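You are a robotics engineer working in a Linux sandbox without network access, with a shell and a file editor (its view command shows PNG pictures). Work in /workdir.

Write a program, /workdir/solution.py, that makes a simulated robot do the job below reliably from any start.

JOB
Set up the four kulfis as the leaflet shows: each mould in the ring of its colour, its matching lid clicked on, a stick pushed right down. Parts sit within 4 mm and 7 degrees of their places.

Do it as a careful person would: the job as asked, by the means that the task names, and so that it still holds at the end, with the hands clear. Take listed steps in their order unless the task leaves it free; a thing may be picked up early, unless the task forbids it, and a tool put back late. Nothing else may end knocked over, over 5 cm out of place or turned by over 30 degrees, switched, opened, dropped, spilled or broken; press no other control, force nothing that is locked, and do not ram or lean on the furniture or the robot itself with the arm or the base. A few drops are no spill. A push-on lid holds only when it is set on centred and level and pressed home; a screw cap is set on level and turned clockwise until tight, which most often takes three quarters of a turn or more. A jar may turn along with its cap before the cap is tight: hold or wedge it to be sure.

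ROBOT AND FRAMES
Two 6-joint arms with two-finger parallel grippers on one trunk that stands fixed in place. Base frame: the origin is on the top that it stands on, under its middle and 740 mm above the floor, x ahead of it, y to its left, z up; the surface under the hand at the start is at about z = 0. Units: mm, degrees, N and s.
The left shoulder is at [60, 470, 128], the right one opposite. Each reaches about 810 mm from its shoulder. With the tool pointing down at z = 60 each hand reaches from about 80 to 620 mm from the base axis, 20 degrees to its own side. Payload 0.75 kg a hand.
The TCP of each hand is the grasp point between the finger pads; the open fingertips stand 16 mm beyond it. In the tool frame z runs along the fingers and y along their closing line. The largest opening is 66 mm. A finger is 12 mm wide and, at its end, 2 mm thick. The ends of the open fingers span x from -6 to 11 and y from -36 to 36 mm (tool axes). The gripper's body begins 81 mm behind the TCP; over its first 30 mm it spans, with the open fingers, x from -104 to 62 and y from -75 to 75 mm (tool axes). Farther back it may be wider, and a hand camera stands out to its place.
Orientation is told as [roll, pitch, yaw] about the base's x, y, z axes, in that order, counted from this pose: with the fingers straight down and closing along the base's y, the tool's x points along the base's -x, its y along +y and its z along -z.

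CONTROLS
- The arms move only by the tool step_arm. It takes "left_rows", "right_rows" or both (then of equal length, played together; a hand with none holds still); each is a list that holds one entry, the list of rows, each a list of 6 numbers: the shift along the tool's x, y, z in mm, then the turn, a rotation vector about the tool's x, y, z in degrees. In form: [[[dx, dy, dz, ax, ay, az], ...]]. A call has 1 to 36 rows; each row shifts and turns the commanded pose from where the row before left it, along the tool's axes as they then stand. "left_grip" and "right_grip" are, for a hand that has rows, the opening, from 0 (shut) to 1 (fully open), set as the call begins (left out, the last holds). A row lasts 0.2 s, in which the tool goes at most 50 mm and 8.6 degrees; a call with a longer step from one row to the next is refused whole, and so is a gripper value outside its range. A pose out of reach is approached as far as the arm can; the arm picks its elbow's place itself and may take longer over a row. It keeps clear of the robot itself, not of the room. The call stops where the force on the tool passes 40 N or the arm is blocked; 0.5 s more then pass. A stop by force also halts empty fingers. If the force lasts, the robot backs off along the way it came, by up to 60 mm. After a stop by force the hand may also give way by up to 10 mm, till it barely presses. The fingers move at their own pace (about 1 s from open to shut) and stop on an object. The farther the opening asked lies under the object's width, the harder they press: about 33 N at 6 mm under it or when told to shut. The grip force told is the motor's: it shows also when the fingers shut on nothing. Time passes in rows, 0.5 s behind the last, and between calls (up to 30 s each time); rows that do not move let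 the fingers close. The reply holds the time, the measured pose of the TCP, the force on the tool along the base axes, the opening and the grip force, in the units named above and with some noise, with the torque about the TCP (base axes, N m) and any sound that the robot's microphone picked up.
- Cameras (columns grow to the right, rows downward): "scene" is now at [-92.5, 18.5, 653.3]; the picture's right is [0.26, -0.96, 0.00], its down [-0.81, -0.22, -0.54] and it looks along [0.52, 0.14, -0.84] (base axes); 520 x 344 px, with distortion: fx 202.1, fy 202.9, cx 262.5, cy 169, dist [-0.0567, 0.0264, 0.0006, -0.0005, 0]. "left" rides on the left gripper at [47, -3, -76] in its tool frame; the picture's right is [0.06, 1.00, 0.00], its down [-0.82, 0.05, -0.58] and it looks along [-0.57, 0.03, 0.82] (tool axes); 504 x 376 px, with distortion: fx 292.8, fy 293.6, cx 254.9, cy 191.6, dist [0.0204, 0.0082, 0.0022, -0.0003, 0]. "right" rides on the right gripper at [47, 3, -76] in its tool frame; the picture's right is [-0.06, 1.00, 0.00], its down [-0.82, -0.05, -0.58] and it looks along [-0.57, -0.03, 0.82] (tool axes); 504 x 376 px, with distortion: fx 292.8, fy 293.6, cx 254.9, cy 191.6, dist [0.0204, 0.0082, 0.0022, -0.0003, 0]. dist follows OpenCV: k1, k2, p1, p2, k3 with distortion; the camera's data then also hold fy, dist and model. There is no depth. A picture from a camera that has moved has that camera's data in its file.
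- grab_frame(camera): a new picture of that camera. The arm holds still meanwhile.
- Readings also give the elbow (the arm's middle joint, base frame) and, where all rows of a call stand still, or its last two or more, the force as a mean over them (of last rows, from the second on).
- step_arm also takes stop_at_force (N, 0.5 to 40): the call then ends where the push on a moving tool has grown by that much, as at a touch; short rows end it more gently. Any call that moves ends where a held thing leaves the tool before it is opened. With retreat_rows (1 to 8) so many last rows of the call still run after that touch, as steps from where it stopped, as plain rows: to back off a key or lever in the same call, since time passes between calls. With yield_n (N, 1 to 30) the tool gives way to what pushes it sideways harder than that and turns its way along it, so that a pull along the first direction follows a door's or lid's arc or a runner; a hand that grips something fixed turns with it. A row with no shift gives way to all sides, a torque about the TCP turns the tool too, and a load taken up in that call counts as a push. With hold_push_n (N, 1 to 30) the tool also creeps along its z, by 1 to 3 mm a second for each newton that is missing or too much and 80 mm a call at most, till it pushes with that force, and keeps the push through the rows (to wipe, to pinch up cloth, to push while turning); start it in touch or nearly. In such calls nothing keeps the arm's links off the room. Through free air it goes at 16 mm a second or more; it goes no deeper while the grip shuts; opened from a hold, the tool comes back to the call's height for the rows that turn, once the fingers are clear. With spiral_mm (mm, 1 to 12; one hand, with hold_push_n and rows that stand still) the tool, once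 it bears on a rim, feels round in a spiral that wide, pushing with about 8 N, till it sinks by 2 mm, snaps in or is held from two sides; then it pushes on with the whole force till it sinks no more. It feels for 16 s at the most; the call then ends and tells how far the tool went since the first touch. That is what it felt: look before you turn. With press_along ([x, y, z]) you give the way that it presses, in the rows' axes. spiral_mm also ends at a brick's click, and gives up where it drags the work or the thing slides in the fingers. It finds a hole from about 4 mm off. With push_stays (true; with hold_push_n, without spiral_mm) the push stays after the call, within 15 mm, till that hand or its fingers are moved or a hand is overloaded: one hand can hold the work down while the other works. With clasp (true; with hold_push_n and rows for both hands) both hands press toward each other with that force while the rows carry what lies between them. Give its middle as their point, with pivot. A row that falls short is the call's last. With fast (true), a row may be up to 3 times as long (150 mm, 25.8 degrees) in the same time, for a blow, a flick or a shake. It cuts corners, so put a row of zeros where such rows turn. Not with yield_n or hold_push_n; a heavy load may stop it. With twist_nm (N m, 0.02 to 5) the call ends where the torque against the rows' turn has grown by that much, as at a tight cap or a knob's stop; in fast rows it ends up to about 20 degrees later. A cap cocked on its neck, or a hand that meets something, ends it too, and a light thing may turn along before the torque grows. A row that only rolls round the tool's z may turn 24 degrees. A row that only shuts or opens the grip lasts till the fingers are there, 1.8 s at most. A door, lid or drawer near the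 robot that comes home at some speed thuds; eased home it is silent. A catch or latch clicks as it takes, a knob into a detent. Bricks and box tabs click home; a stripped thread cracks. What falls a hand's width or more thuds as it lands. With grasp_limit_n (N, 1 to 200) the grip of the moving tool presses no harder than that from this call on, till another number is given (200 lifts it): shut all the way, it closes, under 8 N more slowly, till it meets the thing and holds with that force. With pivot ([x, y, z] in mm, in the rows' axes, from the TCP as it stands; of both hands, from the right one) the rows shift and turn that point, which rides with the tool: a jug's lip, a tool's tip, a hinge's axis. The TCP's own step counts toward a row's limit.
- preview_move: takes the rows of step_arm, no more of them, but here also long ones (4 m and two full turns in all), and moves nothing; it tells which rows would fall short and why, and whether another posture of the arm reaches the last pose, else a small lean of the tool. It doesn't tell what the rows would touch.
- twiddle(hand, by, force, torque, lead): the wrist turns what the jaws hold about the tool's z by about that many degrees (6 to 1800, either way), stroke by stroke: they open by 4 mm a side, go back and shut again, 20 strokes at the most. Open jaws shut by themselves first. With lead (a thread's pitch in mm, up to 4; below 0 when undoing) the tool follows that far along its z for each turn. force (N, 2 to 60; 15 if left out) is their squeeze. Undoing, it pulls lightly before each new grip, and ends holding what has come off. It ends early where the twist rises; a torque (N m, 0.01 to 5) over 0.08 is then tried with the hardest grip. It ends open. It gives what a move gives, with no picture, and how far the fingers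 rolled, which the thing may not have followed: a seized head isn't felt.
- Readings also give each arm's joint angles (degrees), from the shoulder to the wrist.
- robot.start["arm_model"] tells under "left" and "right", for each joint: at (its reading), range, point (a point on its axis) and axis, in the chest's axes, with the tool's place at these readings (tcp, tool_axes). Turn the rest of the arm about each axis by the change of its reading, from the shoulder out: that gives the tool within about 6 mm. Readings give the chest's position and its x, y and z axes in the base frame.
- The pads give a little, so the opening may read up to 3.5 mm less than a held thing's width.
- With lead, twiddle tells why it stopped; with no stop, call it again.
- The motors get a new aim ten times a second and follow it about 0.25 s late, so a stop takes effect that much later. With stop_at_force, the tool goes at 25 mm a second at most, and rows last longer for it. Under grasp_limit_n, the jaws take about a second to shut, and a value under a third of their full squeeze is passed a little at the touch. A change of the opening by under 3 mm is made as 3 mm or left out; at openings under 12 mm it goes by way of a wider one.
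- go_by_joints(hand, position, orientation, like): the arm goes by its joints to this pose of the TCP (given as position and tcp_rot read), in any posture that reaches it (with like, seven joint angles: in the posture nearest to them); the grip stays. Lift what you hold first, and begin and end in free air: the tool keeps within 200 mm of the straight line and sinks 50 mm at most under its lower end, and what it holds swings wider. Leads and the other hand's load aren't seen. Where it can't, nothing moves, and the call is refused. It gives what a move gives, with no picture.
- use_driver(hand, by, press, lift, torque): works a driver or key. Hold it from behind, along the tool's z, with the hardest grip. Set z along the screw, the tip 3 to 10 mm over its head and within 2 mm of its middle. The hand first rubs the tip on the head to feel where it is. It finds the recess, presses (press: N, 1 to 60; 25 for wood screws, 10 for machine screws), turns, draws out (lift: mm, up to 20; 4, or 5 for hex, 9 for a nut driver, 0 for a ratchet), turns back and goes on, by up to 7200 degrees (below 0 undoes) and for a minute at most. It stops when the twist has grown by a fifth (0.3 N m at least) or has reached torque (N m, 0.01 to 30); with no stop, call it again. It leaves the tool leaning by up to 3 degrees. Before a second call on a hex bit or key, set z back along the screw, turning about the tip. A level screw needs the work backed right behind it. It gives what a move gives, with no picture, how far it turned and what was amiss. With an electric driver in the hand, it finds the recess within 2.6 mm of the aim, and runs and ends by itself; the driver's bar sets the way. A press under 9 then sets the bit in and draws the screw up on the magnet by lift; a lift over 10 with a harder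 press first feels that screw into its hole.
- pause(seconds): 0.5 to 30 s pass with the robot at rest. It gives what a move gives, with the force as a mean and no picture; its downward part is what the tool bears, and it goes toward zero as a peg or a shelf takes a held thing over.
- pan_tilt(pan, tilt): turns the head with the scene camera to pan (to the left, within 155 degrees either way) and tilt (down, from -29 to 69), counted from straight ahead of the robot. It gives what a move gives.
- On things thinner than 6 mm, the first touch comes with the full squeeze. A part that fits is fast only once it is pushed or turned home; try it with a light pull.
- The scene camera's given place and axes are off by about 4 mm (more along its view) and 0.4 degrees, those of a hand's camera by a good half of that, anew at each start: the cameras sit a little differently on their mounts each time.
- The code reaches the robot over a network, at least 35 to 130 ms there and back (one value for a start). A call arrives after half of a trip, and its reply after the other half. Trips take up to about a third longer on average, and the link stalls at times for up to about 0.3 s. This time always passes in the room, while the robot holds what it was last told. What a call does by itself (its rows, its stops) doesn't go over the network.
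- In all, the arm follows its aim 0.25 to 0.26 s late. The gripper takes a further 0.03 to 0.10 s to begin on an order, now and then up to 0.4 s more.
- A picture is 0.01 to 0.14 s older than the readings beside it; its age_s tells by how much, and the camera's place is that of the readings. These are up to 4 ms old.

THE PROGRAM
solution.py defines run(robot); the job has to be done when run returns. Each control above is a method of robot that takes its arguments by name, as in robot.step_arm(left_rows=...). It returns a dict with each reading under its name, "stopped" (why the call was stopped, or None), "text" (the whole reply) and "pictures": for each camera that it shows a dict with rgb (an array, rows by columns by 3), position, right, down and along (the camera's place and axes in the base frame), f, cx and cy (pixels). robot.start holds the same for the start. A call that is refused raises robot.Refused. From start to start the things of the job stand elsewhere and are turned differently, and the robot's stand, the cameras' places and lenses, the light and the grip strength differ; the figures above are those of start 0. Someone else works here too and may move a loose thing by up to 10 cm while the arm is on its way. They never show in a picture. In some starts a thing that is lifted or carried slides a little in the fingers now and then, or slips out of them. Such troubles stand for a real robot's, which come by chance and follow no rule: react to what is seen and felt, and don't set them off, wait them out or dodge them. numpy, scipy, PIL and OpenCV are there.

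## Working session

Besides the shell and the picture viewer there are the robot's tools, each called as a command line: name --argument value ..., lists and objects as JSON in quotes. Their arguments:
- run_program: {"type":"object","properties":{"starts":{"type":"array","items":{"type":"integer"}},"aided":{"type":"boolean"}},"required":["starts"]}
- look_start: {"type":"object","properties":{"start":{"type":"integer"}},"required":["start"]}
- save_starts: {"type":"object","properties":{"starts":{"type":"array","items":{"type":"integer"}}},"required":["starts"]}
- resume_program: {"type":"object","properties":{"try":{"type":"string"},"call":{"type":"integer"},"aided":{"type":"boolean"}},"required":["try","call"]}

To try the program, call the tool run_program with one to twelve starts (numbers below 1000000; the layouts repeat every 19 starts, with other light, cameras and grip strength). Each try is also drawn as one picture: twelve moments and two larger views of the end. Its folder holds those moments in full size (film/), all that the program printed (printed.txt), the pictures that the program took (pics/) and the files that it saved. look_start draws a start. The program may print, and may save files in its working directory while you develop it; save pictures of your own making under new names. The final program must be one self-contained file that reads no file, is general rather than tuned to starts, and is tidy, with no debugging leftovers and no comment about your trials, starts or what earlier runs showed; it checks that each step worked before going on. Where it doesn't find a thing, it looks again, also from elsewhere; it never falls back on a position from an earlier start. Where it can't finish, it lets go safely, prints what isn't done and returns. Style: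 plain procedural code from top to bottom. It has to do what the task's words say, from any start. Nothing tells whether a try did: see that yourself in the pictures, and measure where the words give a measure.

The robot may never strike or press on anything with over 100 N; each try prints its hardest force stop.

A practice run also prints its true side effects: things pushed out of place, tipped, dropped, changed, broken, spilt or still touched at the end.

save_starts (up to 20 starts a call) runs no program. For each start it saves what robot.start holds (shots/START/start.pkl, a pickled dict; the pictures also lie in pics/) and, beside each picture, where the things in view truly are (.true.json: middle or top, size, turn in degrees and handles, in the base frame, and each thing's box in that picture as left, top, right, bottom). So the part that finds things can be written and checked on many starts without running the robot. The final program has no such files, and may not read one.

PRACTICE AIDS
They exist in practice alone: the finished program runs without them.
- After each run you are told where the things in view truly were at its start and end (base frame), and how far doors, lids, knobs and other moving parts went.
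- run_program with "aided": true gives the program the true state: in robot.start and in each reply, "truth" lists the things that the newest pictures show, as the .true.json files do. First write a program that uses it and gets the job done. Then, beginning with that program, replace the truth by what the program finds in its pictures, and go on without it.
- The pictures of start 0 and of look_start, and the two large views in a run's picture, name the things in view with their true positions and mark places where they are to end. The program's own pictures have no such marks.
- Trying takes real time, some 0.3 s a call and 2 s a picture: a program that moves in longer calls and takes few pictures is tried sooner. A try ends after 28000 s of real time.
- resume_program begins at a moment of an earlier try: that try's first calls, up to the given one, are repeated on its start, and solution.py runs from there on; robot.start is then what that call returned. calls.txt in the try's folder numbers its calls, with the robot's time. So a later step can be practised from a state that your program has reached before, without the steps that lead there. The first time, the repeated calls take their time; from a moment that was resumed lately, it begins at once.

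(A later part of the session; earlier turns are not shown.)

```bash
cd /workdir && for s in 9 10 11; do echo "##### $s"; grep -E "DROP|FOUND|true|route|meeting|MISSED|!!|touch" runs/014_start$s/log.txt | grep -v -E "snap|None \{'heard': 'thud'\}" | cut -c1-150; done
```

```text
##### 9
#50 t111 route ('mould', 'yellow') [338.42 353.56   8.66] tilt 0 0.0 left 10.0 seat None
#56 t117 route ('mould', 'yellow') [380.54 380.19  19.06] tilt 82 16.1 left -70.0 table (array([ 150.  , -179.74,   15.5 ]), np.float64(83.5))
#68 t148    touch 3.0 [-1.94  0.44 -1.81] F [-0.4  1.6  0.2]
#69 t149    touch 6.0 [-1.79  0.52 -4.53] F [ 0.3 -2.   0.3]
#70 t150    touch 9.0 [-1.51  0.74 -5.72] F [-0.5  2.5 -0.3]
#71 t151    touch 12.0 [-1.25 -0.4  -8.73] F [-0.8  1.9 -0.3]
#72 t152    touch 15.0 [-1.1  -1.38 -9.84] F [-0.4 -1.1  1.3]
#73 t153    touch 18.0 [ -0.88  -1.18 -13.04] F [-0.1 -0.8  0.2]
#74 t154    touch 21.0 [ -1.21  -0.88 -15.4 ] F [-0.9  4.7  3.5]
#79 t161 route ('mould', 'yellow') [ 146.36 -182.9    13.09] tilt 84 3.5 left -60.0 seat None
#111 t224 route ('mould', 'green') [453.46 296.23   7.3 ] tilt 1 0.0 left 0.0 seat None
#142 t281 route ('mould', 'pink') [345.18 268.06   7.54] tilt 1 0.1 left 0.0 seat None
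#152 t295 DROP ('mould', 'pink') row 4 of 11 [368.56 212.4  121.27] tilt 0
#158 t304 FOUND ('mould', 'pink') [437.07 220.02  20.8 ] tilt 85 0.73 188
#158 t304    true ('mould', 'pink') [438.0, 219.0, 20.0] tilt 84
#160 t307 route ('mould', 'pink') [397.61 214.42  17.26] tilt 85 12.0 left -90.0 table (array([121.9,  91.9,  15.5]), np.float64(83.5))
#172 t338    touch 3.0 [-0.18  0.18 -1.61] F [-0.5  0.7  0.3]
#173 t339    touch 6.0 [-1.47  2.22 -5.8 ] F [ 1.2 -0.1  0. ]
#174 t340    touch 9.0 [-0.17  1.38 -9.2 ] F [-0.2  2.3 -0.8]
#175 t341    touch 12.0 [ -0.67  -1.4  -10.02] F [-0.2  0.8 -0.1]
#176 t342    touch 15.0 [ -1.15  -1.02 -12.73] F [ 0.7 -0.1  2.1]
#177 t343    touch 18.0 [ -1.08  -0.9  -12.93] F [-1.4  3.6  8.5]
#182 t351 route ('mould', 'pink') [117.98  91.92  14.19] tilt 84 2.9 left 50.0 seat None
#217 t421 route ('mould', 'brown') [395.79 416.92   5.79] tilt 1 0.1 left 0.0 seat None
#249 t484 route ('lid', 'yellow') [ 316.23 -303.2     9.52] tilt 0 0.0 right 0.0 seat None
#260 t499 DROP ('lid', 'yellow') row 4 of 12 [ 326.89 -242.09  127.4 ] tilt 1
#266 t508 FOUND ('lid', 'yellow') [ 327.68 -241.97   13.33] tilt 179 0.90 81
#266 t508    true ('lid', 'yellow') [328.0, -241.0, 20.0] tilt 0
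#268 t511 route ('lid', 'yellow') [ 327.7  -242.5    22.47] tilt 179 14.0 right 180.0 other hand None
#278 t525 meeting 3.405169579024523 [37.8  32.62 81.01 92.32 84.09 -0.12] -40.0
#291 t549 MISSED 0.0
#305 t570 MISSED 0.0
#314 t587 route ('lid', 'yellow') [503.   -19.42  22.35] tilt 177 inf left -170.0 seat None
#318 t597 route ('lid', 'yellow') [508.79 -23.27  19.97] tilt 178 inf left -170.0 seat None
#320 t601 route ('lid', 'green') [ 431.57 -191.78    9.61] tilt 0 0.2 right 20.0 seat None
#360 t663 route ('lid', 'pink') [ 326.88 -165.9     9.19] tilt 0 1.1 right 30.0 seat None
#394 t722 route ('lid', 'brown') [ 419.62 -323.6     9.16] tilt 0 4.1 right 50.0 seat None
#404 t740 DROP ('lid', 'brown') row 7 of 24 [ 446.07 -283.57  190.95] tilt 5
#414 t755 FOUND ('lid', 'brown') [ 448.91 -283.6    18.14] tilt 1 0.77 135
#416 t758 route ('lid', 'brown') [ 448.03 -283.45    9.1 ] tilt 1 4.3 right 50.0 seat None
#457 t836 route ('stick', 1) [ 494.8  -190.75    6.04] tilt 0 0.2 right 20.0 seat None
#494 t902 route ('stick', 3) [ 494.42 -232.99    6.29] tilt 0 2.6 right 40.0 seat None
#536 t967 route ('stick', 2) [ 494.46 -272.65    6.7 ] tilt 1 5.5 right -70.0 seat None
#549 t987 DROP ('stick', 2) row 8 of 36 [ 503.98 -214.11  164.09] tilt 32
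   !! #550 step_arm None {'heard': 'thud, thud'}
#559 t1002 FOUND ('stick', 2) [ 460.92 -350.74    9.3 ] tilt 89 0.84 83
#561 t1004 route ('stick', 2) [ 456.16 -408.78    3.01] tilt 88 5.5 right 70.0 seat None
#568 t1016    touch 3.0 [ 1.02 -0.47 -2.25] F [-0.4  0.7  0.7]
#569 t1017    touch 6.0 [ 1.36 -0.48 -2.85] F [-1.5 -2.1  7.8]
##### 10
#63 t131 route ('mould', 'yellow') [276.23 451.94   7.82] tilt 0 0.1 left -10.0 seat None
#95 t189 route ('mould', 'green') [391.49 314.22   7.32] tilt 1 0.0 left 0.0 seat None
#108 t205 DROP ('mould', 'green') row 3 of 10 [378.06 281.3  109.32] tilt 0
#114 t214 FOUND ('mould', 'green') [380.05 281.7   46.67] tilt 0 0.74 119
#114 t214    true ('mould', 'green') [378.0, 285.0, 49.0] tilt 0
#116 t216 route ('mould', 'green') [379.15 281.08   7.48] tilt 1 0.0 left 0.0 seat None
#145 t273 route ('mould', 'pink') [309.61 309.7    7.34] tilt 0 0.0 left 0.0 seat None
#177 t330 route ('mould', 'brown') [373.23 431.99   7.03] tilt 1 0.0 left 0.0 seat None
#187 t343 FOUND ('mould', 'brown') [312.26 378.24  27.49] tilt 88 0.84 161
#187 t343    true ('mould', 'brown') [312.0, 381.0, 29.0] tilt 84
#189 t346 route ('mould', 'brown') [342.17 402.87  24.32] tilt 85 3.5 left -40.0 seat None
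#199 t365 DROP ('mould', 'brown') row 7 of 22 [337.35 364.73 188.  ] tilt 70
#205 t375 FOUND ('mould', 'brown') [302.49 316.42  24.66] tilt 83 0.79 187
#205 t375    true ('mould', 'brown') [301.0, 319.0, 29.0] tilt 84
#207 t378 route ('mould', 'brown') [262.63 305.69  23.44] tilt 84 2.2 left 50.0 seat None
#236 t434 route ('lid', 'yellow') [ 268.32 -259.83    8.09] tilt 1 1.9 right 40.0 seat None
#247 t455 DROP ('lid', 'yellow') row 4 of 24 [ 266.75 -234.79  146.81] tilt 4
#253 t464 FOUND ('lid', 'yellow') [ 267.05 -237.12   20.49] tilt 0 0.90 135
#253 t464    true ('lid', 'yellow') [266.0, -234.0, 20.0] tilt 0
#255 t467 route ('lid', 'yellow') [ 265.86 -236.42    9.64] tilt 0 1.9 right 40.0 seat None
#294 t541 route ('lid', 'green') [ 353.67 -163.91    7.71] tilt 1 1.8 right 40.0 seat None
#304 t559 DROP ('lid', 'green') row 3 of 21 [ 354.28 -163.11  140.92] tilt 1
#310 t568 FOUND ('lid', 'green') [ 353.57 -164.21   19.92] tilt 0 0.90 132
#310 t568    true ('lid', 'green') [353.0, -160.0, 20.0] tilt 0
#312 t570 route ('lid', 'green') [ 352.52 -163.49    8.21] tilt 0 1.8 right 40.0 seat None
#349 t631 route ('lid', 'pink') [ 279.15 -143.      8.77] tilt 1 1.8 right 40.0 seat None
#359 t648 DROP ('lid', 'pink') row 5 of 19 [ 279.15 -100.91  140.63] tilt 7
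#365 t657 FOUND ('lid', 'pink') [305.3  -86.43  18.2 ] tilt 10 0.79 135
#365 t657    true ('lid', 'pink') [307.0, -82.0, 15.0] tilt 10
#367 t660 route ('lid', 'pink') [305.59 -87.48   5.03] tilt 10 1.3 right 40.0 seat None
#405 t718 route ('lid', 'brown') [ 353.79 -257.67    7.03] tilt 1 1.9 right 40.0 seat None
#409 t724 route ('lid', 'brown') [ 353.69 -257.76    7.32] tilt 1 1.9 right 40.0 seat None
#413 t729 route ('lid', 'brown') [ 353.62 -257.39    7.15] tilt 1 1.9 right 40.0 seat None
#417 t735 route ('lid', 'brown') [ 353.7  -257.72    7.5 ] tilt 1 1.9 right 40.0 seat None
#421 t740 route ('lid', 'brown') [ 353.5  -257.98    7.49] tilt 1 1.9 right 40.0 seat None
#425 t746 route ('lid', 'brown') [ 354.01 -257.42    7.49] tilt 1 1.9 right 40.0 seat None
#429 t752 route ('lid', 'brown') [ 353.53 -257.43    7.28] tilt 1 1.9 right 40.0 seat None
#433 t758 route ('lid', 'brown') [ 353.77 -257.54    7.24] tilt 1 1.9 right 40.0 seat None
#437 t763 route ('lid', 'brown') [ 353.81 -257.74    7.39] tilt 1 1.9 right 40.0 seat None
#441 t769 route ('lid', 'brown') [ 353.67 -257.65    7.32] tilt 1 1.9 right 40.0 seat None
#445 t775 route ('lid', 'brown') [ 353.9  -257.79    7.41] tilt 1 1.9 right 40.0 seat None
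#449 t780 route ('lid', 'brown') [ 353.66 -257.75    7.48] tilt 1 1.9 right 40.0 seat None
#453 t786 route ('lid', 'brown') [ 353.85 -257.61    7.28] tilt 1 1.9 right 40.0 seat None
#457 t792 route ('lid', 'brown') [ 353.8  -257.62    7.4 ] tilt 1 1.9 right 40.0 seat None
#461 t797 route ('lid', 'brown') [ 353.49 -257.71    7.65] tilt 1 1.9 right 40.0 seat None
#465 t803 route ('lid', 'brown') [ 353.76 -257.64    7.42] tilt 1 1.9 right 40.0 seat None
#469 t808 route ('lid', 'brown') [ 353.43 -257.39    7.06] tilt 1 1.9 right 40.0 seat None
#473 t815 route ('lid', 'brown') [ 353.97 -257.6     7.37] tilt 1 1.9 right 40.0 seat None
#477 t821 route ('lid', 'brown') [ 353.53 -257.61    7.36] tilt 1 1.9 right 40.0 seat None
#481 t826 route ('lid', 'brown') [ 353.6  -257.42    7.25] tilt 1 1.9 right 40.0 seat None
#485 t837 route ('stick', 3) [ 442.5  -143.82    2.68] tilt 1 2.1 right 40.0 seat None
#497 t855 DROP ('stick', 3) row 7 of 15 [393.08   0.58 143.5 ] tilt 1
#503 t867 FOUND ('stick', 3) [ 443.06 -190.2    63.67] tilt 0 0.92 60
#503 t867    true ('stick', 0) [440.0, -23.0, 3.0] tilt 90
#503 t867    true ('stick', 3) [440.0, -265.0, 67.0] tilt 0
#507 t875 route ('stick', 3) [ 443.06 -190.15    4.71] tilt 0 2.2 right 40.0 seat None
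#553 t962 route ('stick', 2) [473.83 -75.66  18.63] tilt 100 5.0 right -70.0 seat None
#560 t974    touch 3.0 [ 1.48 -0.56 -3.59] F [-0.8 -1.4  1. ]
#561 t976    touch 6.0 [ 1.54 -0.22 -3.33] F [0.9 0.9 0. ]
#562 t977    touch 9.0 [ 2.11  0.17 -7.43] F [ 4.   2.2 -0.3]
#563 t978    touch 12.0 [  1.13  -0.13 -11.42] F [-0.1  0.4  2.1]
#564 t979    touch 15.0 [  1.63  -0.01 -13.64] F [-2.5 -2.2  3.5]
#568 t987 DROP ('stick', 2) row 8 of 36 [404.15  65.37 150.67] tilt 97
#574 t996 FOUND ('stick', 2) [368.2   14.76  11.57] tilt 94 1.00 83
#574 t996    true ('stick', 0) [364.0, 31.0, 3.0] tilt 90
#574 t996    true ('stick', 2) [440.0, -225.0, 67.0] tilt 0
#576 t999 route ('stick', 2) [421.16 -11.92  26.89] tilt 99 4.3 right -50.0 seat None
#583 t1011    touch 3.0 [ 0.59 -0.71 -2.59] F [-4.9 -3.2 -0.1]
#584 t1012    touch 6.0 [ 0.44 -0.24 -5.38] F [-0.4 -0.6  0.1]
#585 t1013    touch 9.0 [ -0.84  -1.57 -11.15] F [-3.2 -2.7  0.7]
#586 t1014    touch 12.0 [  1.1   -0.49 -12.76] F [-2.9 -3.1  0.1]
#587 t1015    touch 15.0 [ -0.4   -1.21 -16.7 ] F [ 0.9  0.4 -0.2]
#588 t1016 MISSED 0.0
#593 t1024 route ('stick', 2) [323.48  27.2   12.94] tilt 83 4.4 right -60.0 seat None
#600 t1035    touch 3.0 [-1.17 -1.22 -3.97] F [-5.  -4.6 -0.8]
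#601 t1036    touch 6.0 [-0.26 -0.34 -7.02] F [-4.8 -3.6 -0.1]
#602 t1037    touch 9.0 [ 0.37 -0.66 -9.46] F [ 3.9  2.8 -1.1]
#603 t1038    touch 12.0 [ -1.34  -0.84 -12.12] F [ 0.6 -0.1  0.8]
#604 t1039    touch 15.0 [ -0.88  -0.21 -16.04] F [-4.4 -3.6  0.2]
#605 t1040 MISSED 0.0
#610 t1048 route ('stick', 2) [322.86  27.93  11.91] tilt 84 4.5 right -60.0 seat None
#617 t1058    touch 3.0 [ 0.67  0.23 -2.98] F [0.3 1.1 1. ]
#618 t1059    touch 6.0 [-0.07  0.05 -5.08] F [0.7 0.2 0.4]
#619 t1060    touch 9.0 [-0.16  0.15 -9.38] F [-1.  -0.4  0.8]
#620 t1061    touch 12.0 [ -0.56  -0.36 -11.29] F [-0.6 -1.  -0.4]
#621 t1062    touch 15.0 [ -1.25  -1.02 -15.65] F [-1.2 -2.1  5.2]
#622 t1063 MISSED 0.0
#627 t1071 route ('stick', 2) [322.33  28.03  11.93] tilt 84 4.5 right -60.0 seat None
#634 t1082    touch 3.0 [ 1.02  1.16 -0.31] F [ 5.3  4.3 -0.8]
#635 t1083    touch 6.0 [ 0.51  1.93 -4.06] F [1.7 1.4 1.3]
#636 t1084    touch 9.0 [ -0.43   0.36 -10.01] F [0.7 1.7 1.6]
#637 t1085    touch 12.0 [ -1.87  -0.41 -12.23] F [-4.2 -3.8  0.6]
#638 t1086    touch 15.0 [ -1.08   0.34 -15.77] F [-5.5 -4.2  0.1]
#639 t1087 MISSED 0.0
#644 t1095 route ('stick', 2) [323.42  27.45  12.78] tilt 83 4.5 right -60.0 seat None
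#651 t1106    touch 3.0 [ 0.43  0.35 -3.94] F [ 3.3  2.  -0.1]
#652 t1107    touch 6.0 [-0.01  0.13 -4.44] F [-1.6 -1.1  0.7]
#653 t1108    touch 9.0 [ 0.45 -0.06 -8.49] F [ 0.8  0.6 -0.2]
#654 t1109    touch 12.0 [ 0.23  0.11 -9.57] F [-2.1 -1.4  1. ]
#655 t1110    touch 15.0 [  2.     1.35 -11.24] F [ 0.9 -0.1  1.4]
#656 t1112 MISSED 0.0
#661 t1126 route ('stick', 2) [418.48  11.56   5.41] tilt 86 3.1 left -60.0 seat None
#668 t1139    touch 3.0 [-1.12 -0.39 -4.19] F [ 0.1 -1.2  1.1]
#669 t1140    touch 6.0 [-1.19 -0.45 -4.58] F [-1.6 -0.3  4.1]
#670 t1142 MISSED 0.0
#676 t1149 route ('stick', 2) [408.32  10.81  10.22] tilt 86 2.5 left -50.0 seat None
#683 t1158    touch 3.0 [ 0.69  0.99 -3.58] F [-0.4 -0.4  1.3]
#684 t1159    touch 6.0 [ 0.88  1.1  -6.33] F [-1.4  1.5  3.3]
#685 t1160    touch 9.0 [ 0.78  0.86 -6.43] F [-2.6  5.9  7.6]
#686 t1162 MISSED 0.0
#692 t1169 route ('stick', 2) [407.86  12.85  10.71] tilt 86 2.5 left -50.0 seat None
#699 t1178    touch 3.0 [ 0.13 -0.09 -3.26] F [-0.2 -0.6  1.4]
#700 t1179    touch 6.0 [ 0.23  0.13 -5.91] F [-0.6 -0.9  3. ]
#701 t1180    touch 9.0 [ 0.14 -0.17 -6.01] F [-3.7  6.1  5.1]
#702 t1182 MISSED 0.0
#708 t1189 route ('stick', 2) [408.39  13.09  10.46] tilt 86 2.6 left -50.0 seat None
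#715 t1198    touch 3.0 [-1.38 -0.12 -2.13] F [ 0.4 -0.2  0.7]
#716 t1199    touch 6.0 [-1.59  0.64 -4.  ] F [-0.3  0.1  3.5]
#717 t1200    touch 9.0 [-1.47 -0.32 -3.99] F [-3.5  2.7  6.4]
#718 t1202 MISSED 0.0
#724 t1209 route ('stick', 2) [409.39  12.48   9.85] tilt 86 2.7 left -50.0 seat None
#731 t1219    touch 3.0 [-0.32  0.11 -0.74] F [ 0.  -0.8  1.7]
#732 t1220    touch 6.0 [-0.14  0.31 -3.71] F [-0.2  1.1  1.1]
#733 t1221    touch 9.0 [ 0.03  0.12 -4.29] F [-1.9  1.   4.2]
#734 t1222 MISSED 0.0
#740 t1230 route ('stick', 2) [408.97  12.56  10.56] tilt 86 2.7 left -50.0 seat None
#747 t1239    touch 3.0 [-0.01 -0.9  -3.68] F [-0.2  0.8  1. ]
#748 t1240    touch 6.0 [ 0.19 -1.04 -3.69] F [0.5 0.2 0.6]
#749 t1241    touch 9.0 [ 0.45 -1.49 -4.85] F [-1.6  3.9  6.9]
#750 t1242 MISSED 0.0
#755 t1249 route ('stick', 2) [409.06  12.33  10.24] tilt 86 2.7 left -50.0 seat None
#762 t1259    touch 3.0 [ 1.24 -0.78 -3.38] F [ 0.6 -4.2 -1.9]
#763 t1260    touch 6.0 [ 0.29 -0.17 -6.73] F [-0.3  0.8  1.7]
#764 t1261    touch 9.0 [ 0.61 -0.85 -6.53] F [-1.2  3.   3.1]
#765 t1262    touch 12.0 [ 0.64 -1.62 -6.7 ] F [-2.3  2.3  9. ]
#766 t1264 MISSED 0.0
#772 t1271 route ('stick', 2) [408.18  12.7   11.12] tilt 86 2.6 left -50.0 seat None
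#779 t1280    touch 3.0 [ 0.36  0.63 -3.38] F [-0.5 -1.3  1.2]
#780 t1281    touch 6.0 [ 0.23  0.49 -3.67] F [-1.7  2.1  5.7]
#781 t1283 MISSED 0.0
#787 t1290 route ('stick', 2) [410.08  12.29   9.93] tilt 86 2.7 left -50.0 seat None
#794 t1300    touch 3.0 [ 0.16 -1.29 -2.28] F [-0.4 -0.6  0.8]
#795 t1300    touch 6.0 [ 0.07 -0.38 -5.72] F [ 0.6 -0.6  1.5]
#796 t1301    touch 9.0 [-0.04 -0.45 -6.11] F [-2.2  2.2  6.4]
#797 t1303 MISSED 0.0
#803 t1310 route ('stick', 2) [409.47  12.42  10.72] tilt 86 2.7 left -50.0 seat None
#810 t1320    touch 3.0 [-1.87 -0.98 -2.8 ] F [ 0.4 -1.2  1.4]
#811 t1321    touch 6.0 [-1.27 -0.58 -4.87] F [-1.5  1.1  3. ]
#812 t1322    touch 9.0 [-1.45 -0.82 -4.96] F [-2.9  4.2  6.9]
#813 t1323 MISSED 0.0
#819 t1331 route ('stick', 2) [411.14  11.99   9.68] tilt 85 2.8 left -50.0 seat None
#826 t1341    touch 3.0 [ 1.56  0.14 -2.87] F [0.  1.7 2.3]
#827 t1342    touch 6.0 [ 1.49 -0.11 -2.95] F [-2.8  2.1  5.9]
#828 t1343 MISSED 0.0
#834 t1351 route ('stick', 2) [407.85  10.48  11.57] tilt 85 2.6 left -50.0 seat None
#841 t1362    touch 3.0 [ 1.19  0.35 -3.91] F [ 0.  -1.   1.3]
#842 t1362    touch 6.0 [ 0.84  0.37 -6.86] F [-0.6  0.8  2. ]
#843 t1363    touch 9.0 [ 0.81  0.1  -6.86] F [-0.8  0.8  3.6]
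#844 t1364    touch 12.0 [ 0.71 -0.22 -6.72] F [-2.7  1.6  9.1]
#845 t1366 MISSED 0.0
#851 t1373 route ('stick', 2) [409.01  12.87  10.89] tilt 86 2.8 left -50.0 seat None
#858 t1384    touch 3.0 [-0.07  0.22 -4.52] F [-0.5  0.4  3.7]
#859 t1385    touch 6.0 [-0.19  0.03 -4.58] F [-1.5  0.3  7. ]
#860 t1386 MISSED 0.0
#866 t1394 route ('stick', 2) [410.07  12.29  10.16] tilt 86 2.8 left -50.0 seat None
#873 t1403    touch 3.0 [ 0.11 -0.47 -4.15] F [0.2 0.9 1.6]
#874 t1404    touch 6.0 [ 0.38 -0.88 -4.15] F [-0.2 -0.2  0.2]
#875 t1406    touch 9.0 [ 0.74 -2.11 -4.43] F [-1.7  2.3  7. ]
#876 t1407 MISSED 0.0
#882 t1414 route ('stick', 2) [411.71  12.08   8.99] tilt 85 2.9 left -50.0 seat None
#889 t1424    touch 3.0 [ 0.33  0.81 -4.51] F [-0.1  1.2  2.1]
#890 t1425    touch 6.0 [ 0.21  0.65 -4.6 ] F [-0.6  1.1  4.5]
#891 t1426 MISSED 0.0
#897 t1434 route ('stick', 2) [408.98  10.42  10.92] tilt 85 2.6 left -50.0 seat None
#904 t1444    touch 3.0 [-0.4  -1.18 -3.78] F [ 0.1 -0.8  1. ]
#905 t1445    touch 6.0 [-0.51 -0.64 -6.14] F [-1.3 -0.3  3.6]
#906 t1446    touch 9.0 [-0.58 -0.72 -6.14] F [-2.2  2.1  5.8]
#907 t1447 MISSED 0.0
#913 t1454 route ('stick', 2) [409.43  12.55  10.75] tilt 86 3.0 left -50.0 seat None
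#920 t1466    touch 3.0 [-0.48  0.36 -3.59] F [0.4 0.2 1. ]
#921 t1466    touch 6.0 [-0.07  0.01 -5.76] F [-1.   0.8  1.3]
#922 t1468    touch 9.0 [ 0.28 -1.08 -5.84] F [-0.6  0.6  4.7]
#923 t1469 MISSED 0.0
#929 t1477 route ('stick', 2) [409.76  12.12  10.64] tilt 86 3.0 left -60.0 seat None
#936 t1487    touch 3.0 [ 0.19  0.72 -4.81] F [-0.2  2.1  1.2]
#937 t1488    touch 6.0 [-0.95 -0.37 -7.  ] F [0.9 0.1 1.6]
#938 t1489    touch 9.0 [-1.08 -0.81 -7.5 ] F [-1.4 -0.8  6.6]
#939 t1490 MISSED 0.0
#945 t1498 route ('stick', 2) [406.34  10.64  12.7 ] tilt 85 2.5 left -50.0 seat None
#952 t1508    touch 3.0 [ 0.12 -0.33 -0.34] F [-0.3 -0.6  0.7]
#953 t1509    touch 6.0 [ 0.43 -0.31 -4.97] F [ 0.9 -0.5  1.5]
#954 t1510    touch 9.0 [-0.03 -0.15 -6.33] F [ 0.3 -0.8  4.4]
#955 t1511 MISSED 0.0
#961 t1519 route ('stick', 2) [405.46  10.38  13.34] tilt 84 2.5 left -50.0 seat None
#968 t1530    touch 3.0 [ 0.42 -0.32 -2.73] F [ 0.3 -1.5  0.9]
#969 t1531    touch 6.0 [ 0.36  0.21 -4.87] F [-1.   1.3  4.2]
#970 t1532 MISSED 0.0
#976 t1540 route ('stick', 2) [404.9   10.25  13.  ] tilt 84 2.5 left -50.0 seat None
#983 t1550    touch 3.0 [-0.63 -0.   -1.28] F [-0.1  0.1  0.5]
#984 t1551    touch 6.0 [-0.7  -0.03 -5.42] F [-0.8 -1.5  2.7]
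#985 t1552    touch 9.0 [-0.77 -0.13 -5.52] F [-2.5  0.6  5.9]
#986 t1553 MISSED 0.0
#992 t1561 route ('stick', 2) [399.45  10.79  16.96] tilt 90 3.0 left -60.0 seat None
#999 t1572    touch 3.0 [ 0.64  1.15 -3.85] F [-1.   1.5  0.6]
#1000 t1573    touch 6.0 [ 0.68  0.18 -4.84] F [1.  0.5 1.1]
#1001 t1574    touch 9.0 [ 0.42  0.59 -9.99] F [ 0.3 -0.4  1.7]
#1002 t1575    touch 12.0 [  0.33   0.34 -10.3 ] F [-1.9  3.4  5.7]
#1003 t1576 MISSED 0.0
#1009 t1584 route ('stick', 2) [406.11  10.46  13.25] tilt 85 2.5 left -50.0 seat None
#1016 t1594    touch 3.0 [-0.03  0.67 -2.47] F [-0.1 -0.2  0.8]
#1017 t1594    touch 6.0 [-0.06  0.9  -5.61] F [-2.3 -0.4  5.8]
#1018 t1596 MISSED 0.0
#1024 t1603 route ('stick', 2) [407.86  10.5   11.64] tilt 85 2.6 left -50.0 seat None
#1031 t1613    touch 3.0 [-0.01 -0.51 -2.01] F [-0.1 -0.3  0.9]
#1032 t1614    touch 6.0 [ 0.01  0.   -5.85] F [ 0.4 -1.   2.3]
#1033 t1614    touch 9.0 [-0.1  -0.17 -6.24] F [-3.2  2.4  6.2]
#1034 t1616 MISSED 0.0
#1040 t1623 route ('stick', 2) [409.46  12.74  10.6 ] tilt 86 2.9 left -50.0 seat None
#1047 t1633    touch 3.0 [ 1.72  0.14 -2.77] F [-0.1 -0.8  2. ]
#1048 t1634    touch 6.0 [ 1.73  0.43 -5.62] F [0.  0.3 1.4]
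#1049 t1634    touch 9.0 [ 1.66  0.12 -5.71] F [-1.6  3.7  6.5]
#1050 t1636 MISSED 0.0
#1056 t1644 route ('stick', 2) [411.04  12.01   9.52] tilt 85 2.8 left -50.0 seat None
#1063 t1654    touch 3.0 [ 0.53  0.1  -2.64] F [-0.1 -0.4  1.1]
#1064 t1655    touch 6.0 [ 0.25 -0.08 -4.29] F [-1.1  2.9  4. ]
#1065 t1656    touch 9.0 [ 0.18 -0.2  -4.49] F [-3.4  1.2  7.5]
#1066 t1657 MISSED 0.0
#1072 t1665 route ('stick', 2) [406.66  10.78  12.32] tilt 85 2.5 left -50.0 seat None
#1079 t1675    touch 3.0 [ 0.7   1.11 -3.71] F [ 0.  -0.1  1.4]
#1080 t1676    touch 6.0 [ 0.56  0.85 -4.08] F [-0.6  1.4  5.6]
#1081 t1678 MISSED 0.0
#1087 t1685 route ('stick', 2) [409.17  10.43  10.36] tilt 86 2.6 left -50.0 seat None
#1094 t1697    touch 3.0 [ 0.2   0.13 -3.36] F [-0.6  1.7  1.5]
#1095 t1698    touch 6.0 [ 0.4   0.1  -5.12] F [ 0.2 -0.8  0.7]
#1096 t1699    touch 9.0 [ 0.36 -0.78 -6.  ] F [-1.4  1.9  4.1]
#1097 t1700 MISSED 0.0
#1103 t1708 route ('stick', 2) [409.6   12.47  10.9 ] tilt 86 2.9 left -50.0 seat None
#1110 t1718    touch 3.0 [-0.07  0.95 -1.82] F [-0.1 -0.8  1. ]
#1111 t1720    touch 6.0 [ 0.06  1.56 -4.38] F [-2.3  3.8  2.9]
#1112 t1720    touch 9.0 [ 0.21  1.05 -4.58] F [-3.8  7.6  6.9]
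#1113 t1722 MISSED 0.0
#1119 t1730 route ('stick', 2) [411.5   12.21   9.03] tilt 85 2.9 left -50.0 seat None
#1126 t1742    touch 3.0 [ 0.86 -0.47 -2.35] F [-0.3 -0.3  1.8]
#1127 t1742    touch 6.0 [ 0.8   0.43 -3.3 ] F [-0.7  4.5  3.6]
#1128 t1743    touch 9.0 [ 0.62  0.08 -3.58] F [-3.5  6.2  9.7]
#1129 t1745 MISSED 0.0
##### 11
#50 t114 route ('mould', 'yellow') [342.7  452.68   7.96] tilt 0 0.0 left 0.0 seat None
#81 t173 route ('mould', 'green') [366.97 353.43   7.31] tilt 0 0.0 left 0.0 seat None
#109 t222 route ('mould', 'pink') [297.86 379.01  13.96] tilt 84 10.0 left 80.0 seat None
#139 t279 route ('mould', 'brown') [465.31 491.69   7.2 ] tilt 0 0.0 left 0.0 seat None
#172 t344 route ('lid', 'yellow') [ 302.29 -215.53   11.09] tilt 0 2.2 right 40.0 seat None
#182 t363 DROP ('lid', 'yellow') row 6 of 22 [ 312.12 -153.53  137.98] tilt 11
#188 t371 FOUND ('lid', 'yellow') [ 315.99 -154.39   25.74] tilt 14 0.90 131
#188 t371    true ('lid', 'yellow') [320.0, -150.0, 26.0] tilt 15
#190 t374 route ('lid', 'yellow') [ 314.12 -151.03   17.82] tilt 15 2.2 right 40.0 seat None
#228 t440 route ('lid', 'green') [ 399.84 -114.51   11.18] tilt 0 2.3 right 40.0 seat None
#238 t458 DROP ('lid', 'green') row 7 of 20 [389.55 -47.31 135.14] tilt 11
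#244 t467 FOUND ('lid', 'green') [406.14 -36.93  12.9 ] tilt 0 0.89 132
#244 t467    true ('lid', 'green') [410.0, -31.0, 11.0] tilt 0
#246 t470 route ('lid', 'green') [407.59 -36.94   1.11] tilt 0 2.1 right 40.0 seat None
#285 t537 route ('lid', 'pink') [ 312.57 -113.39   10.59] tilt 0 2.6 left -40.0 seat None
#288 t545 route ('lid', 'pink') [ 312.32 -111.11   10.03] tilt 0 0.4 left 30.0 seat None
#322 t607 route ('lid', 'brown') [ 421.9  -262.34    9.62] tilt 16 3.5 right -50.0 seat None
#333 t624 DROP ('lid', 'brown') row 3 of 36 [ 427.21 -257.07  133.82] tilt 15
#339 t634 FOUND ('lid', 'brown') [ 429.43 -274.15   19.72] tilt 12 0.82 132
#339 t634    true ('lid', 'brown') [438.0, -268.0, 16.0] tilt 12
#341 t637 route ('lid', 'brown') [ 430.48 -272.04    8.75] tilt 13 3.7 right -50.0 seat None
#378 t703 route ('stick', 2) [ 489.83 -100.74    7.86] tilt 0 2.5 right 50.0 seat None
#420 t771 route ('stick', 3) [ 489.99 -136.32    7.72] tilt 0 2.5 right 50.0 seat None
#462 t840 route ('stick', 1) [ 489.54 -180.14    8.  ] tilt 0 2.7 right 50.0 seat None
#472 t856 DROP ('stick', 1) row 4 of 22 [ 479.24 -162.27  141.18] tilt 3
   !! #473 step_arm None {'heard': 'thud, thud'}
#478 t865 FOUND ('stick', 1) [ 534.29 -182.3    52.26] tilt 89 0.82 62
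#478 t865    true ('stick', 1) [365.0, 145.0, 77.0] tilt 0
#478 t865    true ('stick', 2) [561.0, -178.0, 8.0] tilt 95
#480 t868 route ('stick', 1) [ 577.63 -201.03   30.84] tilt 83 11.8 right -70.0 seat None
#489 t880 route ('stick', 1) [ 580.71 -197.78   28.95] tilt 82 12.3 right -70.0 seat None
#498 t893 route ('stick', 1) [ 580.31 -200.89   26.3 ] tilt 81 18.2 right 80.0 seat None
#507 t912 route ('stick', 1) [ 580.31 -200.89   26.3 ] tilt 81 17.7 right 80.0 seat None
#516 t932 route ('stick', 1) [ 580.31 -200.89   26.3 ] tilt 81 18.0 right 80.0 seat None
#523 t947 route ('stick', 0) [ 482.66 -228.25   10.99] tilt 5 2.9 right 50.0 seat None
#533 t965 DROP ('stick', 0) row 2 of 26 [ 484.62 -224.36  114.23] tilt 9
#539 t975 FOUND ('stick', 0) [ 378.13 -263.44   53.98] tilt 93 0.92 60
#539 t975    true ('stick', 0) [424.0, 107.0, 77.0] tilt 0
#539 t975    true ('stick', 2) [561.0, -182.0, 8.0] tilt 95
#539 t975    true ('stick', 3) [416.0, -288.0, 3.0] tilt 90
#541 t978 route ('stick', 0) [ 326.88 -289.35   56.78] tilt 93 3.5 right -60.0 seat None
#548 t988 route ('stick', 0) [ 305.39 -325.27   45.9 ] tilt 89 2.7 right 60.0 seat None
#555 t999 route ('stick', 0) [ 361.77 -321.47    3.78] tilt 90 6.6 right -80.0 seat None
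#562 t1009    touch 3.0 [-1.24 -0.61 -3.47] F [-5.7 -2.9  5. ]
#598 t1071 route ('stick', 1) [ 625.15 -218.18   -7.38] tilt 82 inf left -170.0 seat None
#600 t1074 route ('stick', 1) [ 621.5  -214.51   -3.62] tilt 83 inf left -170.0 seat None
#602 t1076 route ('stick', 1) [ 617.95 -213.18   -0.57] tilt 81 inf left -170.0 seat None
#604 t1078 route ('stick', 1) [ 613.33 -211.45    2.09] tilt 80 inf left -170.0 seat None
```

```bash
cd /workdir && for s in 15 17; do echo "##### $s"; grep -E "DROP|FOUND|true|route|meeting|MISSED|!!|touch" runs/014_start$s/log.txt | grep -v -E "snap|None \{'heard': 'thud'\}" | cut -c1-150; done; echo; sed -n '/^#366/,/^#407/p' runs/014_start6/log.txt | cut -c1-170
```

```text
##### 15
#50 t112 route ('mould', 'yellow') [251.65 559.13  14.39] tilt 84 10.7 left -110.0 table (array([418.1, 288.1,  15.5]), np.float64(83.5))
#60 t134 DROP ('mould', 'yellow') row 3 of 19 [250.19 556.63 121.77] tilt 84
#66 t143 FOUND ('mould', 'yellow') [213.47 556.56  36.16] tilt 0 0.65 147
#66 t143    true ('mould', 'yellow') [215.0, 555.0, 40.0] tilt 0
#68 t146 route ('mould', 'yellow') [212.83 556.78  -3.16] tilt 0 0.8 left -20.0 seat None
#98 t201 route ('mould', 'green') [351.62 418.11   6.84] tilt 0 0.0 left 0.0 seat None
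#109 t216 DROP ('mould', 'green') row 2 of 16 [351.63 415.57 115.22] tilt 1
#115 t224 FOUND ('mould', 'green') [359.39 467.33  27.47] tilt 87 0.85 159
#115 t224    true ('mould', 'green') [362.0, 468.0, 29.0] tilt 84
#117 t227 route ('mould', 'green') [355.35 429.44  23.06] tilt 84 7.3 left 70.0 seat None
#149 t286 route ('mould', 'pink') [248.41 437.85   6.  ] tilt 1 0.2 left -10.0 seat None
#159 t300 DROP ('mould', 'pink') row 3 of 18 [261.89 423.12 113.66] tilt 1
   !! #160 step_arm None {'heard': 'thud, thud'}
#167 t311 FOUND ('mould', 'pink') [196.27 387.23  19.36] tilt 84 0.85 167
#167 t311    true ('mould', 'pink') [199.0, 387.0, 20.0] tilt 84
#169 t315 route ('mould', 'pink') [230.4  404.65  13.68] tilt 83 13.0 left 70.0 seat None
   !! #173 step_arm None {'left hand out of reach, approached as far as the arm can': "row 4 (row 4: the arm would meet the robot's body; short by 5.0
#177 t338 route ('mould', 'pink') [230.26 404.82  13.32] tilt 83 13.0 left -110.0 table (array([378.1, 348.1,  15.5]), np.float64(83.5))
#192 t376    touch 3.0 [-0.84  0.09 -2.77] F [ 0.6 -0.9 -0.8]
#193 t377    touch 6.0 [-2.65 -0.4  -8.28] F [ 0.5 -0.9  0.8]
#194 t378    touch 9.0 [ -2.29  -0.23 -11.76] F [-2.3  1.1 -0.9]
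#195 t379    touch 12.0 [  0.69  -0.3  -12.32] F [ 1.2 -0.5 -2.1]
#196 t380    touch 15.0 [  0.46   0.53 -13.67] F [0.1 2.1 6.6]
#201 t388 route ('mould', 'pink') [385.12 342.54  12.77] tilt 84 3.1 left 50.0 seat None
   !! #211 step_arm stopped in row 11 (left hand): the held thing left the tool; the commanded pose is now the measured one {'heard': 'thud', 'stopped
#220 t418 FOUND ('mould', 'pink') [447.64 160.29  17.58] tilt 83 0.72 187
#220 t418    true ('mould', 'pink') [451.0, 162.0, 19.0] tilt 84
#222 t421 route ('mould', 'pink') [431.16 197.01  14.05] tilt 84 13.4 left 110.0 table (array([210.26, 240.  ,  15.5 ]), np.float64(83.5))
#237 t450    touch 3.0 [-0.32  1.93 -4.02] F [-0.8  1.1  0.2]
#238 t451    touch 6.0 [ 0.52  0.25 -6.42] F [-0.7  2.5  0.1]
#239 t452    touch 9.0 [ -0.03   1.79 -10.62] F [-0.3 -0.2  0.4]
#240 t453    touch 12.0 [ -0.16   0.5  -12.15] F [-0.7  1.6  0.5]
#241 t454    touch 15.0 [  1.28  -0.76 -13.95] F [-2.6  1.   3.8]
#242 t455    touch 18.0 [  1.59  -2.43 -15.38] F [-0.8 -0.1  8.9]
#247 t461 route ('mould', 'pink') [211.98 250.94  14.41] tilt 84 2.8 left 50.0 seat None
#283 t536 route ('mould', 'brown') [410.67 567.67   5.49] tilt 1 0.0 left 0.0 seat None
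#293 t550 DROP ('mould', 'brown') row 7 of 24 [438.19 455.45 121.18] tilt 2
#299 t559 FOUND ('mould', 'brown') [390.56 397.42  24.99] tilt 85 0.82 165
#299 t559    true ('mould', 'brown') [392.0, 398.0, 28.0] tilt 85
#301 t561 route ('mould', 'brown') [414.3  428.65  22.32] tilt 85 3.0 left -40.0 seat None
#333 t615 route ('lid', 'yellow') [ 287.65 -206.44    8.2 ] tilt 17 1.8 right 30.0 seat None
#343 t632 DROP ('lid', 'yellow') row 7 of 18 [ 321.05 -114.94  139.33] tilt 16
#350 t648 FOUND ('lid', 'yellow') [334.65 -81.12  13.57] tilt 178 0.89 89
#350 t648    true ('lid', 'yellow') [342.0, -80.0, 20.0] tilt 0
#352 t651 route ('lid', 'yellow') [335.27 -82.    22.81] tilt 180 14.4 right -160.0 other hand None
#361 t664 meeting 3.0680414218141228 [39.18 22.5  84.77 76.31 66.9  53.79] -40.0
#413 t760 FOUND ('lid', 'yellow') [325.76 -17.29  26.51] tilt 122 0.67 137
#413 t760    true ('lid', 'yellow') [345.0, 13.0, 11.0] tilt 180
#423 t776 FOUND ('lid', 'yellow') [339.33  11.13  19.99] tilt 3 0.69 111
#423 t776    true ('lid', 'yellow') [345.0, 13.0, 11.0] tilt 180
#425 t779 route ('lid', 'yellow') [339.61  11.64   9.51] tilt 3 13.7 right 10.0 table (array([ 150., -160.,    0.]), np.float64(0.0))
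#434 t793 route ('lid', 'yellow') [339.95  11.15   9.13] tilt 1 14.3 right 10.0 table (array([ 150., -160.,    0.]), np.float64(0.0))
#443 t808 route ('lid', 'yellow') [339.93  11.06   9.23] tilt 1 14.6 right 10.0 table (array([ 150., -160.,    0.]), np.float64(0.0))
#454 t832 route ('lid', 'yellow') [339.91  11.41   8.9 ] tilt 1 12.1 left 10.0 seat None
#463 t848 route ('lid', 'yellow') [339.98  11.63   9.48] tilt 1 9.6 left 10.0 seat None
#472 t863 route ('lid', 'yellow') [339.6   12.04   9.12] tilt 0 inf left -170.0 seat None
#476 t875 route ('lid', 'green') [377.43 -41.66   8.94] tilt 1 0.6 right 20.0 seat None
#487 t892 DROP ('lid', 'green') row 4 of 9 [370.85  -7.74 123.5 ] tilt 0
#508 t943 FOUND ('lid', 'green') [375.24  -4.33  23.53] tilt 16 0.76 130
#508 t943    true ('lid', 'green') [379.0, -5.0, 26.0] tilt 15
#510 t946 route ('lid', 'green') [371.17  -5.01  15.97] tilt 16 0.6 right 30.0 seat None
#544 t1004 route ('lid', 'pink') [272.04 -50.61   9.21] tilt 0 0.2 right 20.0 seat None
#554 t1019 DROP ('lid', 'pink') row 3 of 7 [273.34 -22.54 122.83] tilt 1
#570 t1062 FOUND ('lid', 'pink') [244.62 -11.94  19.87] tilt 1 0.78 84
#570 t1062    true ('lid', 'pink') [250.0, -11.0, 20.0] tilt 0
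#574 t1071 route ('lid', 'pink') [245.02 -12.38   9.06] tilt 1 0.2 right 20.0 seat None
#609 t1131 route ('lid', 'brown') [ 385.07 -178.87    9.12] tilt 1 0.2 right 20.0 seat None
#618 t1142 route ('lid', 'brown') [ 385.08 -179.31    9.31] tilt 0 0.2 right 20.0 seat None
   !! #628 step_arm stopped in row 6 (right hand): the held thing left the tool; the commanded pose is now the measured one {'heard': 'thud', 'stopped
#631 t1160 FOUND ('lid', 'brown') [ 389.89 -131.44   18.35] tilt 2 0.76 132
#631 t1160    true ('lid', 'brown') [395.0, -130.0, 20.0] tilt 0
#633 t1162 route ('lid', 'brown') [ 389.6  -131.9     8.46] tilt 1 0.3 right 20.0 seat None
#671 t1226 route ('stick', 0) [436.35 -36.26   2.49] tilt 0 0.5 right 30.0 seat None
#711 t1294 route ('stick', 1) [436.95 -76.85   4.18] tilt 0 0.2 right 20.0 seat None
#722 t1310 DROP ('stick', 1) row 2 of 10 [434.2  -78.2  116.68] tilt 1
#728 t1318 FOUND ('stick', 1) [461.29 -61.94  50.97] tilt 95 0.87 61
#728 t1318    true ('stick', 1) [433.0, -81.0, 67.0] tilt 4
#730 t1321 route ('stick', 1) [431.77 -83.17   5.95] tilt 3 0.2 right 20.0 seat None
#767 t1388 route ('stick', 2) [ 436.71 -118.21    4.96] tilt 0 1.5 right 40.0 seat None
##### 17
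#59 t126 route ('mould', 'yellow') [322.01 576.21  17.45] tilt 84 12.0 left 90.0 table (array([438.1, 128.1,  15.5]), np.float64(83.5))
#73 t164    touch 3.0 [ 0.63  0.77 -2.83] F [-2.6  3.2 -0.2]
#74 t165    touch 6.0 [ 1.14  0.15 -5.68] F [ 1.   0.3 -0.1]
#75 t166    touch 9.0 [ 0.6   0.75 -8.45] F [0.1 1.  0.2]
#76 t166    touch 12.0 [  0.39   0.96 -10.94] F [-2.1  2.5  1.3]
#77 t167    touch 15.0 [  1.51   0.05 -12.68] F [-0.5 -0.3  2.6]
#78 t168    touch 18.0 [  1.18   0.22 -12.75] F [-0.9  1.2  6.6]
#83 t176 route ('mould', 'yellow') [439.01 126.41  14.33] tilt 83 2.6 left -50.0 seat None
#115 t239 route ('mould', 'green') [389.22 389.65   7.8 ] tilt 1 0.1 left 0.0 seat None
#125 t252 DROP ('mould', 'green') row 3 of 14 [383.69 365.12 108.35] tilt 0
#131 t261 FOUND ('mould', 'green') [318.24 340.77  18.28] tilt 84 0.86 127
#131 t261    true ('mould', 'green') [322.0, 338.0, 20.0] tilt 84
#133 t264 route ('mould', 'green') [357.71 350.07  14.62] tilt 84 17.1 left -120.0 table (array([189.74, 260.  ,  15.5 ]), np.float64(83.5))
#145 t287    touch 3.0 [ 0.54  0.86 -2.53] F [-1.1  1.7  0.1]
#146 t288    touch 6.0 [ 0.52  0.34 -5.09] F [0.3 1.1 0. ]
#147 t289    touch 9.0 [-0.43  0.74 -8.41] F [ 0.1 -0.2  0.8]
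#148 t290    touch 12.0 [ -0.84   0.2  -11.09] F [-1.1  1.8  0.5]
#149 t291    touch 15.0 [ -0.68   0.13 -12.13] F [-0.3  4.1  8.4]
#154 t299 route ('mould', 'green') [187.92 259.41  14.99] tilt 84 3.9 left 50.0 seat None
#187 t365 route ('mould', 'pink') [267.34 381.28   8.96] tilt 0 0.1 left -10.0 seat None
#197 t380 DROP ('mould', 'pink') row 4 of 11 [296.54 337.13 115.81] tilt 1
   !! #198 step_arm None {'heard': 'thud, thud'}
#209 t396 FOUND ('mould', 'pink') [299.63 413.2   27.62] tilt 84 0.88 162
#209 t396    true ('mould', 'pink') [306.0, 411.0, 29.0] tilt 84
#211 t399 route ('mould', 'pink') [298.25 373.08  25.02] tilt 84 2.2 left -40.0 seat None
#240 t457 route ('mould', 'brown') [375.64 564.55  16.47] tilt 83 7.0 left 80.0 seat None
#252 t474 DROP ('mould', 'brown') row 8 of 36 [361.82 514.47 169.65] tilt 95
#262 t488 FOUND ('mould', 'brown') [412.42 662.76  20.87] tilt 84 0.82 161
#262 t488    true ('mould', 'brown') [421.0, 660.0, 20.0] tilt 84
#264 t490 route ('mould', 'brown') [439.64 691.98  17.68] tilt 84 2.9 left -60.0 seat None
#298 t550 route ('lid', 'yellow') [ 248.12 -194.34    9.98] tilt 16 1.3 right -30.0 seat None
#308 t565 DROP ('lid', 'yellow') row 4 of 20 [ 251.2  -177.23  127.94] tilt 18
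#314 t574 FOUND ('lid', 'yellow') [ 247.97 -179.71   17.59] tilt 178 0.79 80
#314 t574    true ('lid', 'yellow') [249.0, -181.0, 20.0] tilt 0
#316 t576 route ('lid', 'yellow') [ 248.16 -179.81   24.98] tilt 179 14.0 right 150.0 other hand None
#325 t590 meeting 2.140744059515607 [58.29 14.77 76.15  2.26 54.18  1.37] 30.0
#351 t654 route ('lid', 'yellow') [308.69 -82.04  15.22] tilt 3 0.2 left 20.0 seat None
#359 t666 MISSED 0.0
#364 t672 route ('lid', 'yellow') [309.22 -79.38  17.96] tilt 0 0.2 left 20.0 seat None
#373 t686 MISSED 0.0
#378 t692 route ('lid', 'yellow') [309.07 -79.98  17.61] tilt 0 0.2 left 20.0 seat None
#385 t703 MISSED 0.0
#390 t709 route ('lid', 'yellow') [309.05 -79.69  17.66] tilt 0 0.2 left 20.0 seat None
#398 t722 MISSED 0.0
#403 t728 route ('lid', 'yellow') [309.16 -79.47  17.86] tilt 0 0.2 left 20.0 seat None
#410 t739 MISSED 0.0
#416 t751 route ('lid', 'yellow') [304.78 -81.98  20.67] tilt 0 0.2 right 20.0 seat None
#423 t761 MISSED 0.0
#428 t767 route ('lid', 'yellow') [304.67 -82.21  20.43] tilt 0 0.2 right 20.0 seat None
#436 t778 MISSED 0.0
#441 t784 route ('lid', 'yellow') [304.58 -82.11  20.31] tilt 0 0.2 right 20.0 seat None
#448 t794 MISSED 0.0
#453 t800 route ('lid', 'yellow') [304.74 -82.1   20.61] tilt 0 0.2 right 20.0 seat None
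#460 t810 MISSED 0.0
#465 t816 route ('lid', 'yellow') [304.66 -81.98  20.52] tilt 0 0.2 right 20.0 seat None
#472 t826 MISSED 0.0
#477 t832 route ('lid', 'green') [384.45 -22.4   10.13] tilt 1 1.7 right 40.0 seat None
#488 t851 DROP ('lid', 'green') row 6 of 18 [359.51  14.32 138.13] tilt 7
#495 t864 FOUND ('lid', 'green') [371.23  65.31  15.84] tilt 172 0.67 91
#497 t867 route ('lid', 'green') [374.58  60.44  23.07] tilt 177 18.1 left -170.0 other hand None
#506 t881 meeting 31.635639254513045 [40.35 26.77 85.31 82.21 73.13 39.72] -40.0
#550 t964 route ('lid', 'pink') [269.92 -23.15   9.95] tilt 1 1.5 left -40.0 seat None
#553 t973 route ('lid', 'pink') [273.3  -21.54   8.86] tilt 0 0.0 left 0.0 seat None
#614 t1109 route ('lid', 'brown') [ 380.56 -171.82   10.19] tilt 1 7.3 right 10.0 table (array([ 150., -120.,    0.]), np.float64(0.0))
#626 t1125 DROP ('lid', 'brown') row 2 of 14 [ 380.77 -174.35  111.79] tilt 1
#632 t1134 FOUND ('lid', 'brown') [ 385.23 -175.27   17.96] tilt 2 0.80 102
#632 t1134    true ('lid', 'brown') [385.0, -179.0, 20.0] tilt 0
#634 t1137 route ('lid', 'brown') [ 383.44 -177.2    10.49] tilt 1 7.3 right 10.0 table (array([ 150., -120.,    0.]), np.float64(0.0))
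#646 t1157    touch 3.0 [-2.1  -1.48 -2.83] F [-1.9 -2.5  0.6]
#647 t1158    touch 6.0 [-0.87 -0.67 -4.74] F [-1.7 -2.4  0. ]
#648 t1159    touch 9.0 [ 0.93 -0.11 -7.62] F [0.4 0.7 1.8]
#649 t1160    touch 12.0 [ 0.5   2.32 -8.28] F [-0.2  0.3  3.3]
#650 t1161    touch 15.0 [ 0.56  3.03 -9.21] F [0.5 0.9 9.2]
#655 t1168 route ('lid', 'brown') [ 150.94 -118.7     1.74] tilt 0 4.4 left -40.0 seat None
#659 t1178 route ('lid', 'brown') [ 154.74 -119.55    0.05] tilt 1 0.2 left 20.0 seat None
#697 t1244 route ('stick', 3) [442.62 -35.95   4.41] tilt 0 1.2 right 40.0 seat None
#707 t1260 DROP ('stick', 3) row 5 of 11 [390.23  35.75 126.77] tilt 1
#714 t1274 FOUND ('stick', 3) [ 441.65 -157.16   64.18] tilt 0 0.98 60
#714 t1274    true ('stick', 0) [452.0, 18.0, 3.0] tilt 90
#714 t1274    true ('stick', 3) [440.0, -165.0, 67.0] tilt 0
#718 t1281 route ('stick', 3) [ 445.27 -157.65    3.46] tilt 0 1.2 right 40.0 seat None
#759 t1353 route ('stick', 0) [446.07 -75.85   4.97] tilt 1 3.4 left -50.0 seat None
#762 t1361 route ('stick', 0) [444.31 -82.57   7.5 ] tilt 0 1.4 left 40.0 seat None
#772 t1377 DROP ('stick', 0) row 8 of 13 [405.6   91.47 159.41] tilt 1
#778 t1386 FOUND ('stick', 0) [449.73  27.66   3.94] tilt 88 1.00 83
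#778 t1386    true ('stick', 0) [452.0, 18.0, 3.0] tilt 90
#778 t1386    true ('stick', 1) [343.0, 54.0, 3.0] tilt 90
#780 t1391 route ('stick', 0) [505.41  14.12   6.38] tilt 86 2.4 left -50.0 seat None
#787 t1403    touch 3.0 [ 1.33 -1.57  0.86] F [0.6 0.2 4.2]
#816 t1454 route ('stick', 1) [ 442.98 -115.55    5.04] tilt 3 3.0 left -50.0 seat None
#820 t1464 route ('stick', 1) [ 443.95 -123.1     7.9 ] tilt 3 2.8 left 50.0 seat None

#366 t632 FOUND ('stick', 3) [ 362.37 -186.12   49.89] tilt 92 1.00 48
#366 t632    true ('stick', 0) [390.0, -179.0, 3.0] tilt 90
#366 t632    true ('stick', 3) [490.0, -365.0, 67.0] tilt 0
#368 t634 route ('stick', 3) [ 335.72 -202.49   15.06] tilt 94 3.0 right -60.0 seat None
#371 t640   pick look 50.0 [-1.59  1.72 -0.63] tilt 86.4 0.95 83
#373 t641   pick look 18.0 [-0.52 -0.09 -0.47] tilt 87.7 0.95 83
#375 t644    touch 3.0 [3.36 1.76 1.34] F [-1.5  0.1  7.6]
#376 t645 MISSED 0.0
#381 t651 route ('stick', 3) [ 438.12 -156.28    7.72] tilt 87 3.2 right -60.0 seat None
#384 t655   pick look 50.0 [-1.15  1.01 -0.64] tilt 87.3 0.96 83
#386 t656   pick look 18.0 [ 0.88  0.45 -1.43] tilt 87.6 0.96 83
#388 t659    touch 3.0 [ 3.42 -0.28 -0.28] F [0.6 1.  5.7]
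#389 t660 MISSED 0.0
#394 t666 route ('stick', 3) [ 440.33 -155.38    5.93] tilt 86 3.2 right -60.0 seat None
#397 t670   pick look 50.0 [-3.85  1.09  1.11] tilt 86.9 0.94 84
#399 t672   pick look 18.0 [ 0.65  0.07 -1.49] tilt 87.3 0.89 83
#401 t674    touch 3.0 [2.12 0.57 0.55] F [-3.5 -1.6  7.9]
#402 t676 MISSED 0.0
#407 t681 route ('stick', 3) [ 487.5  -255.27    7.86] tilt 2 0.4 right 10.0 seat None
```

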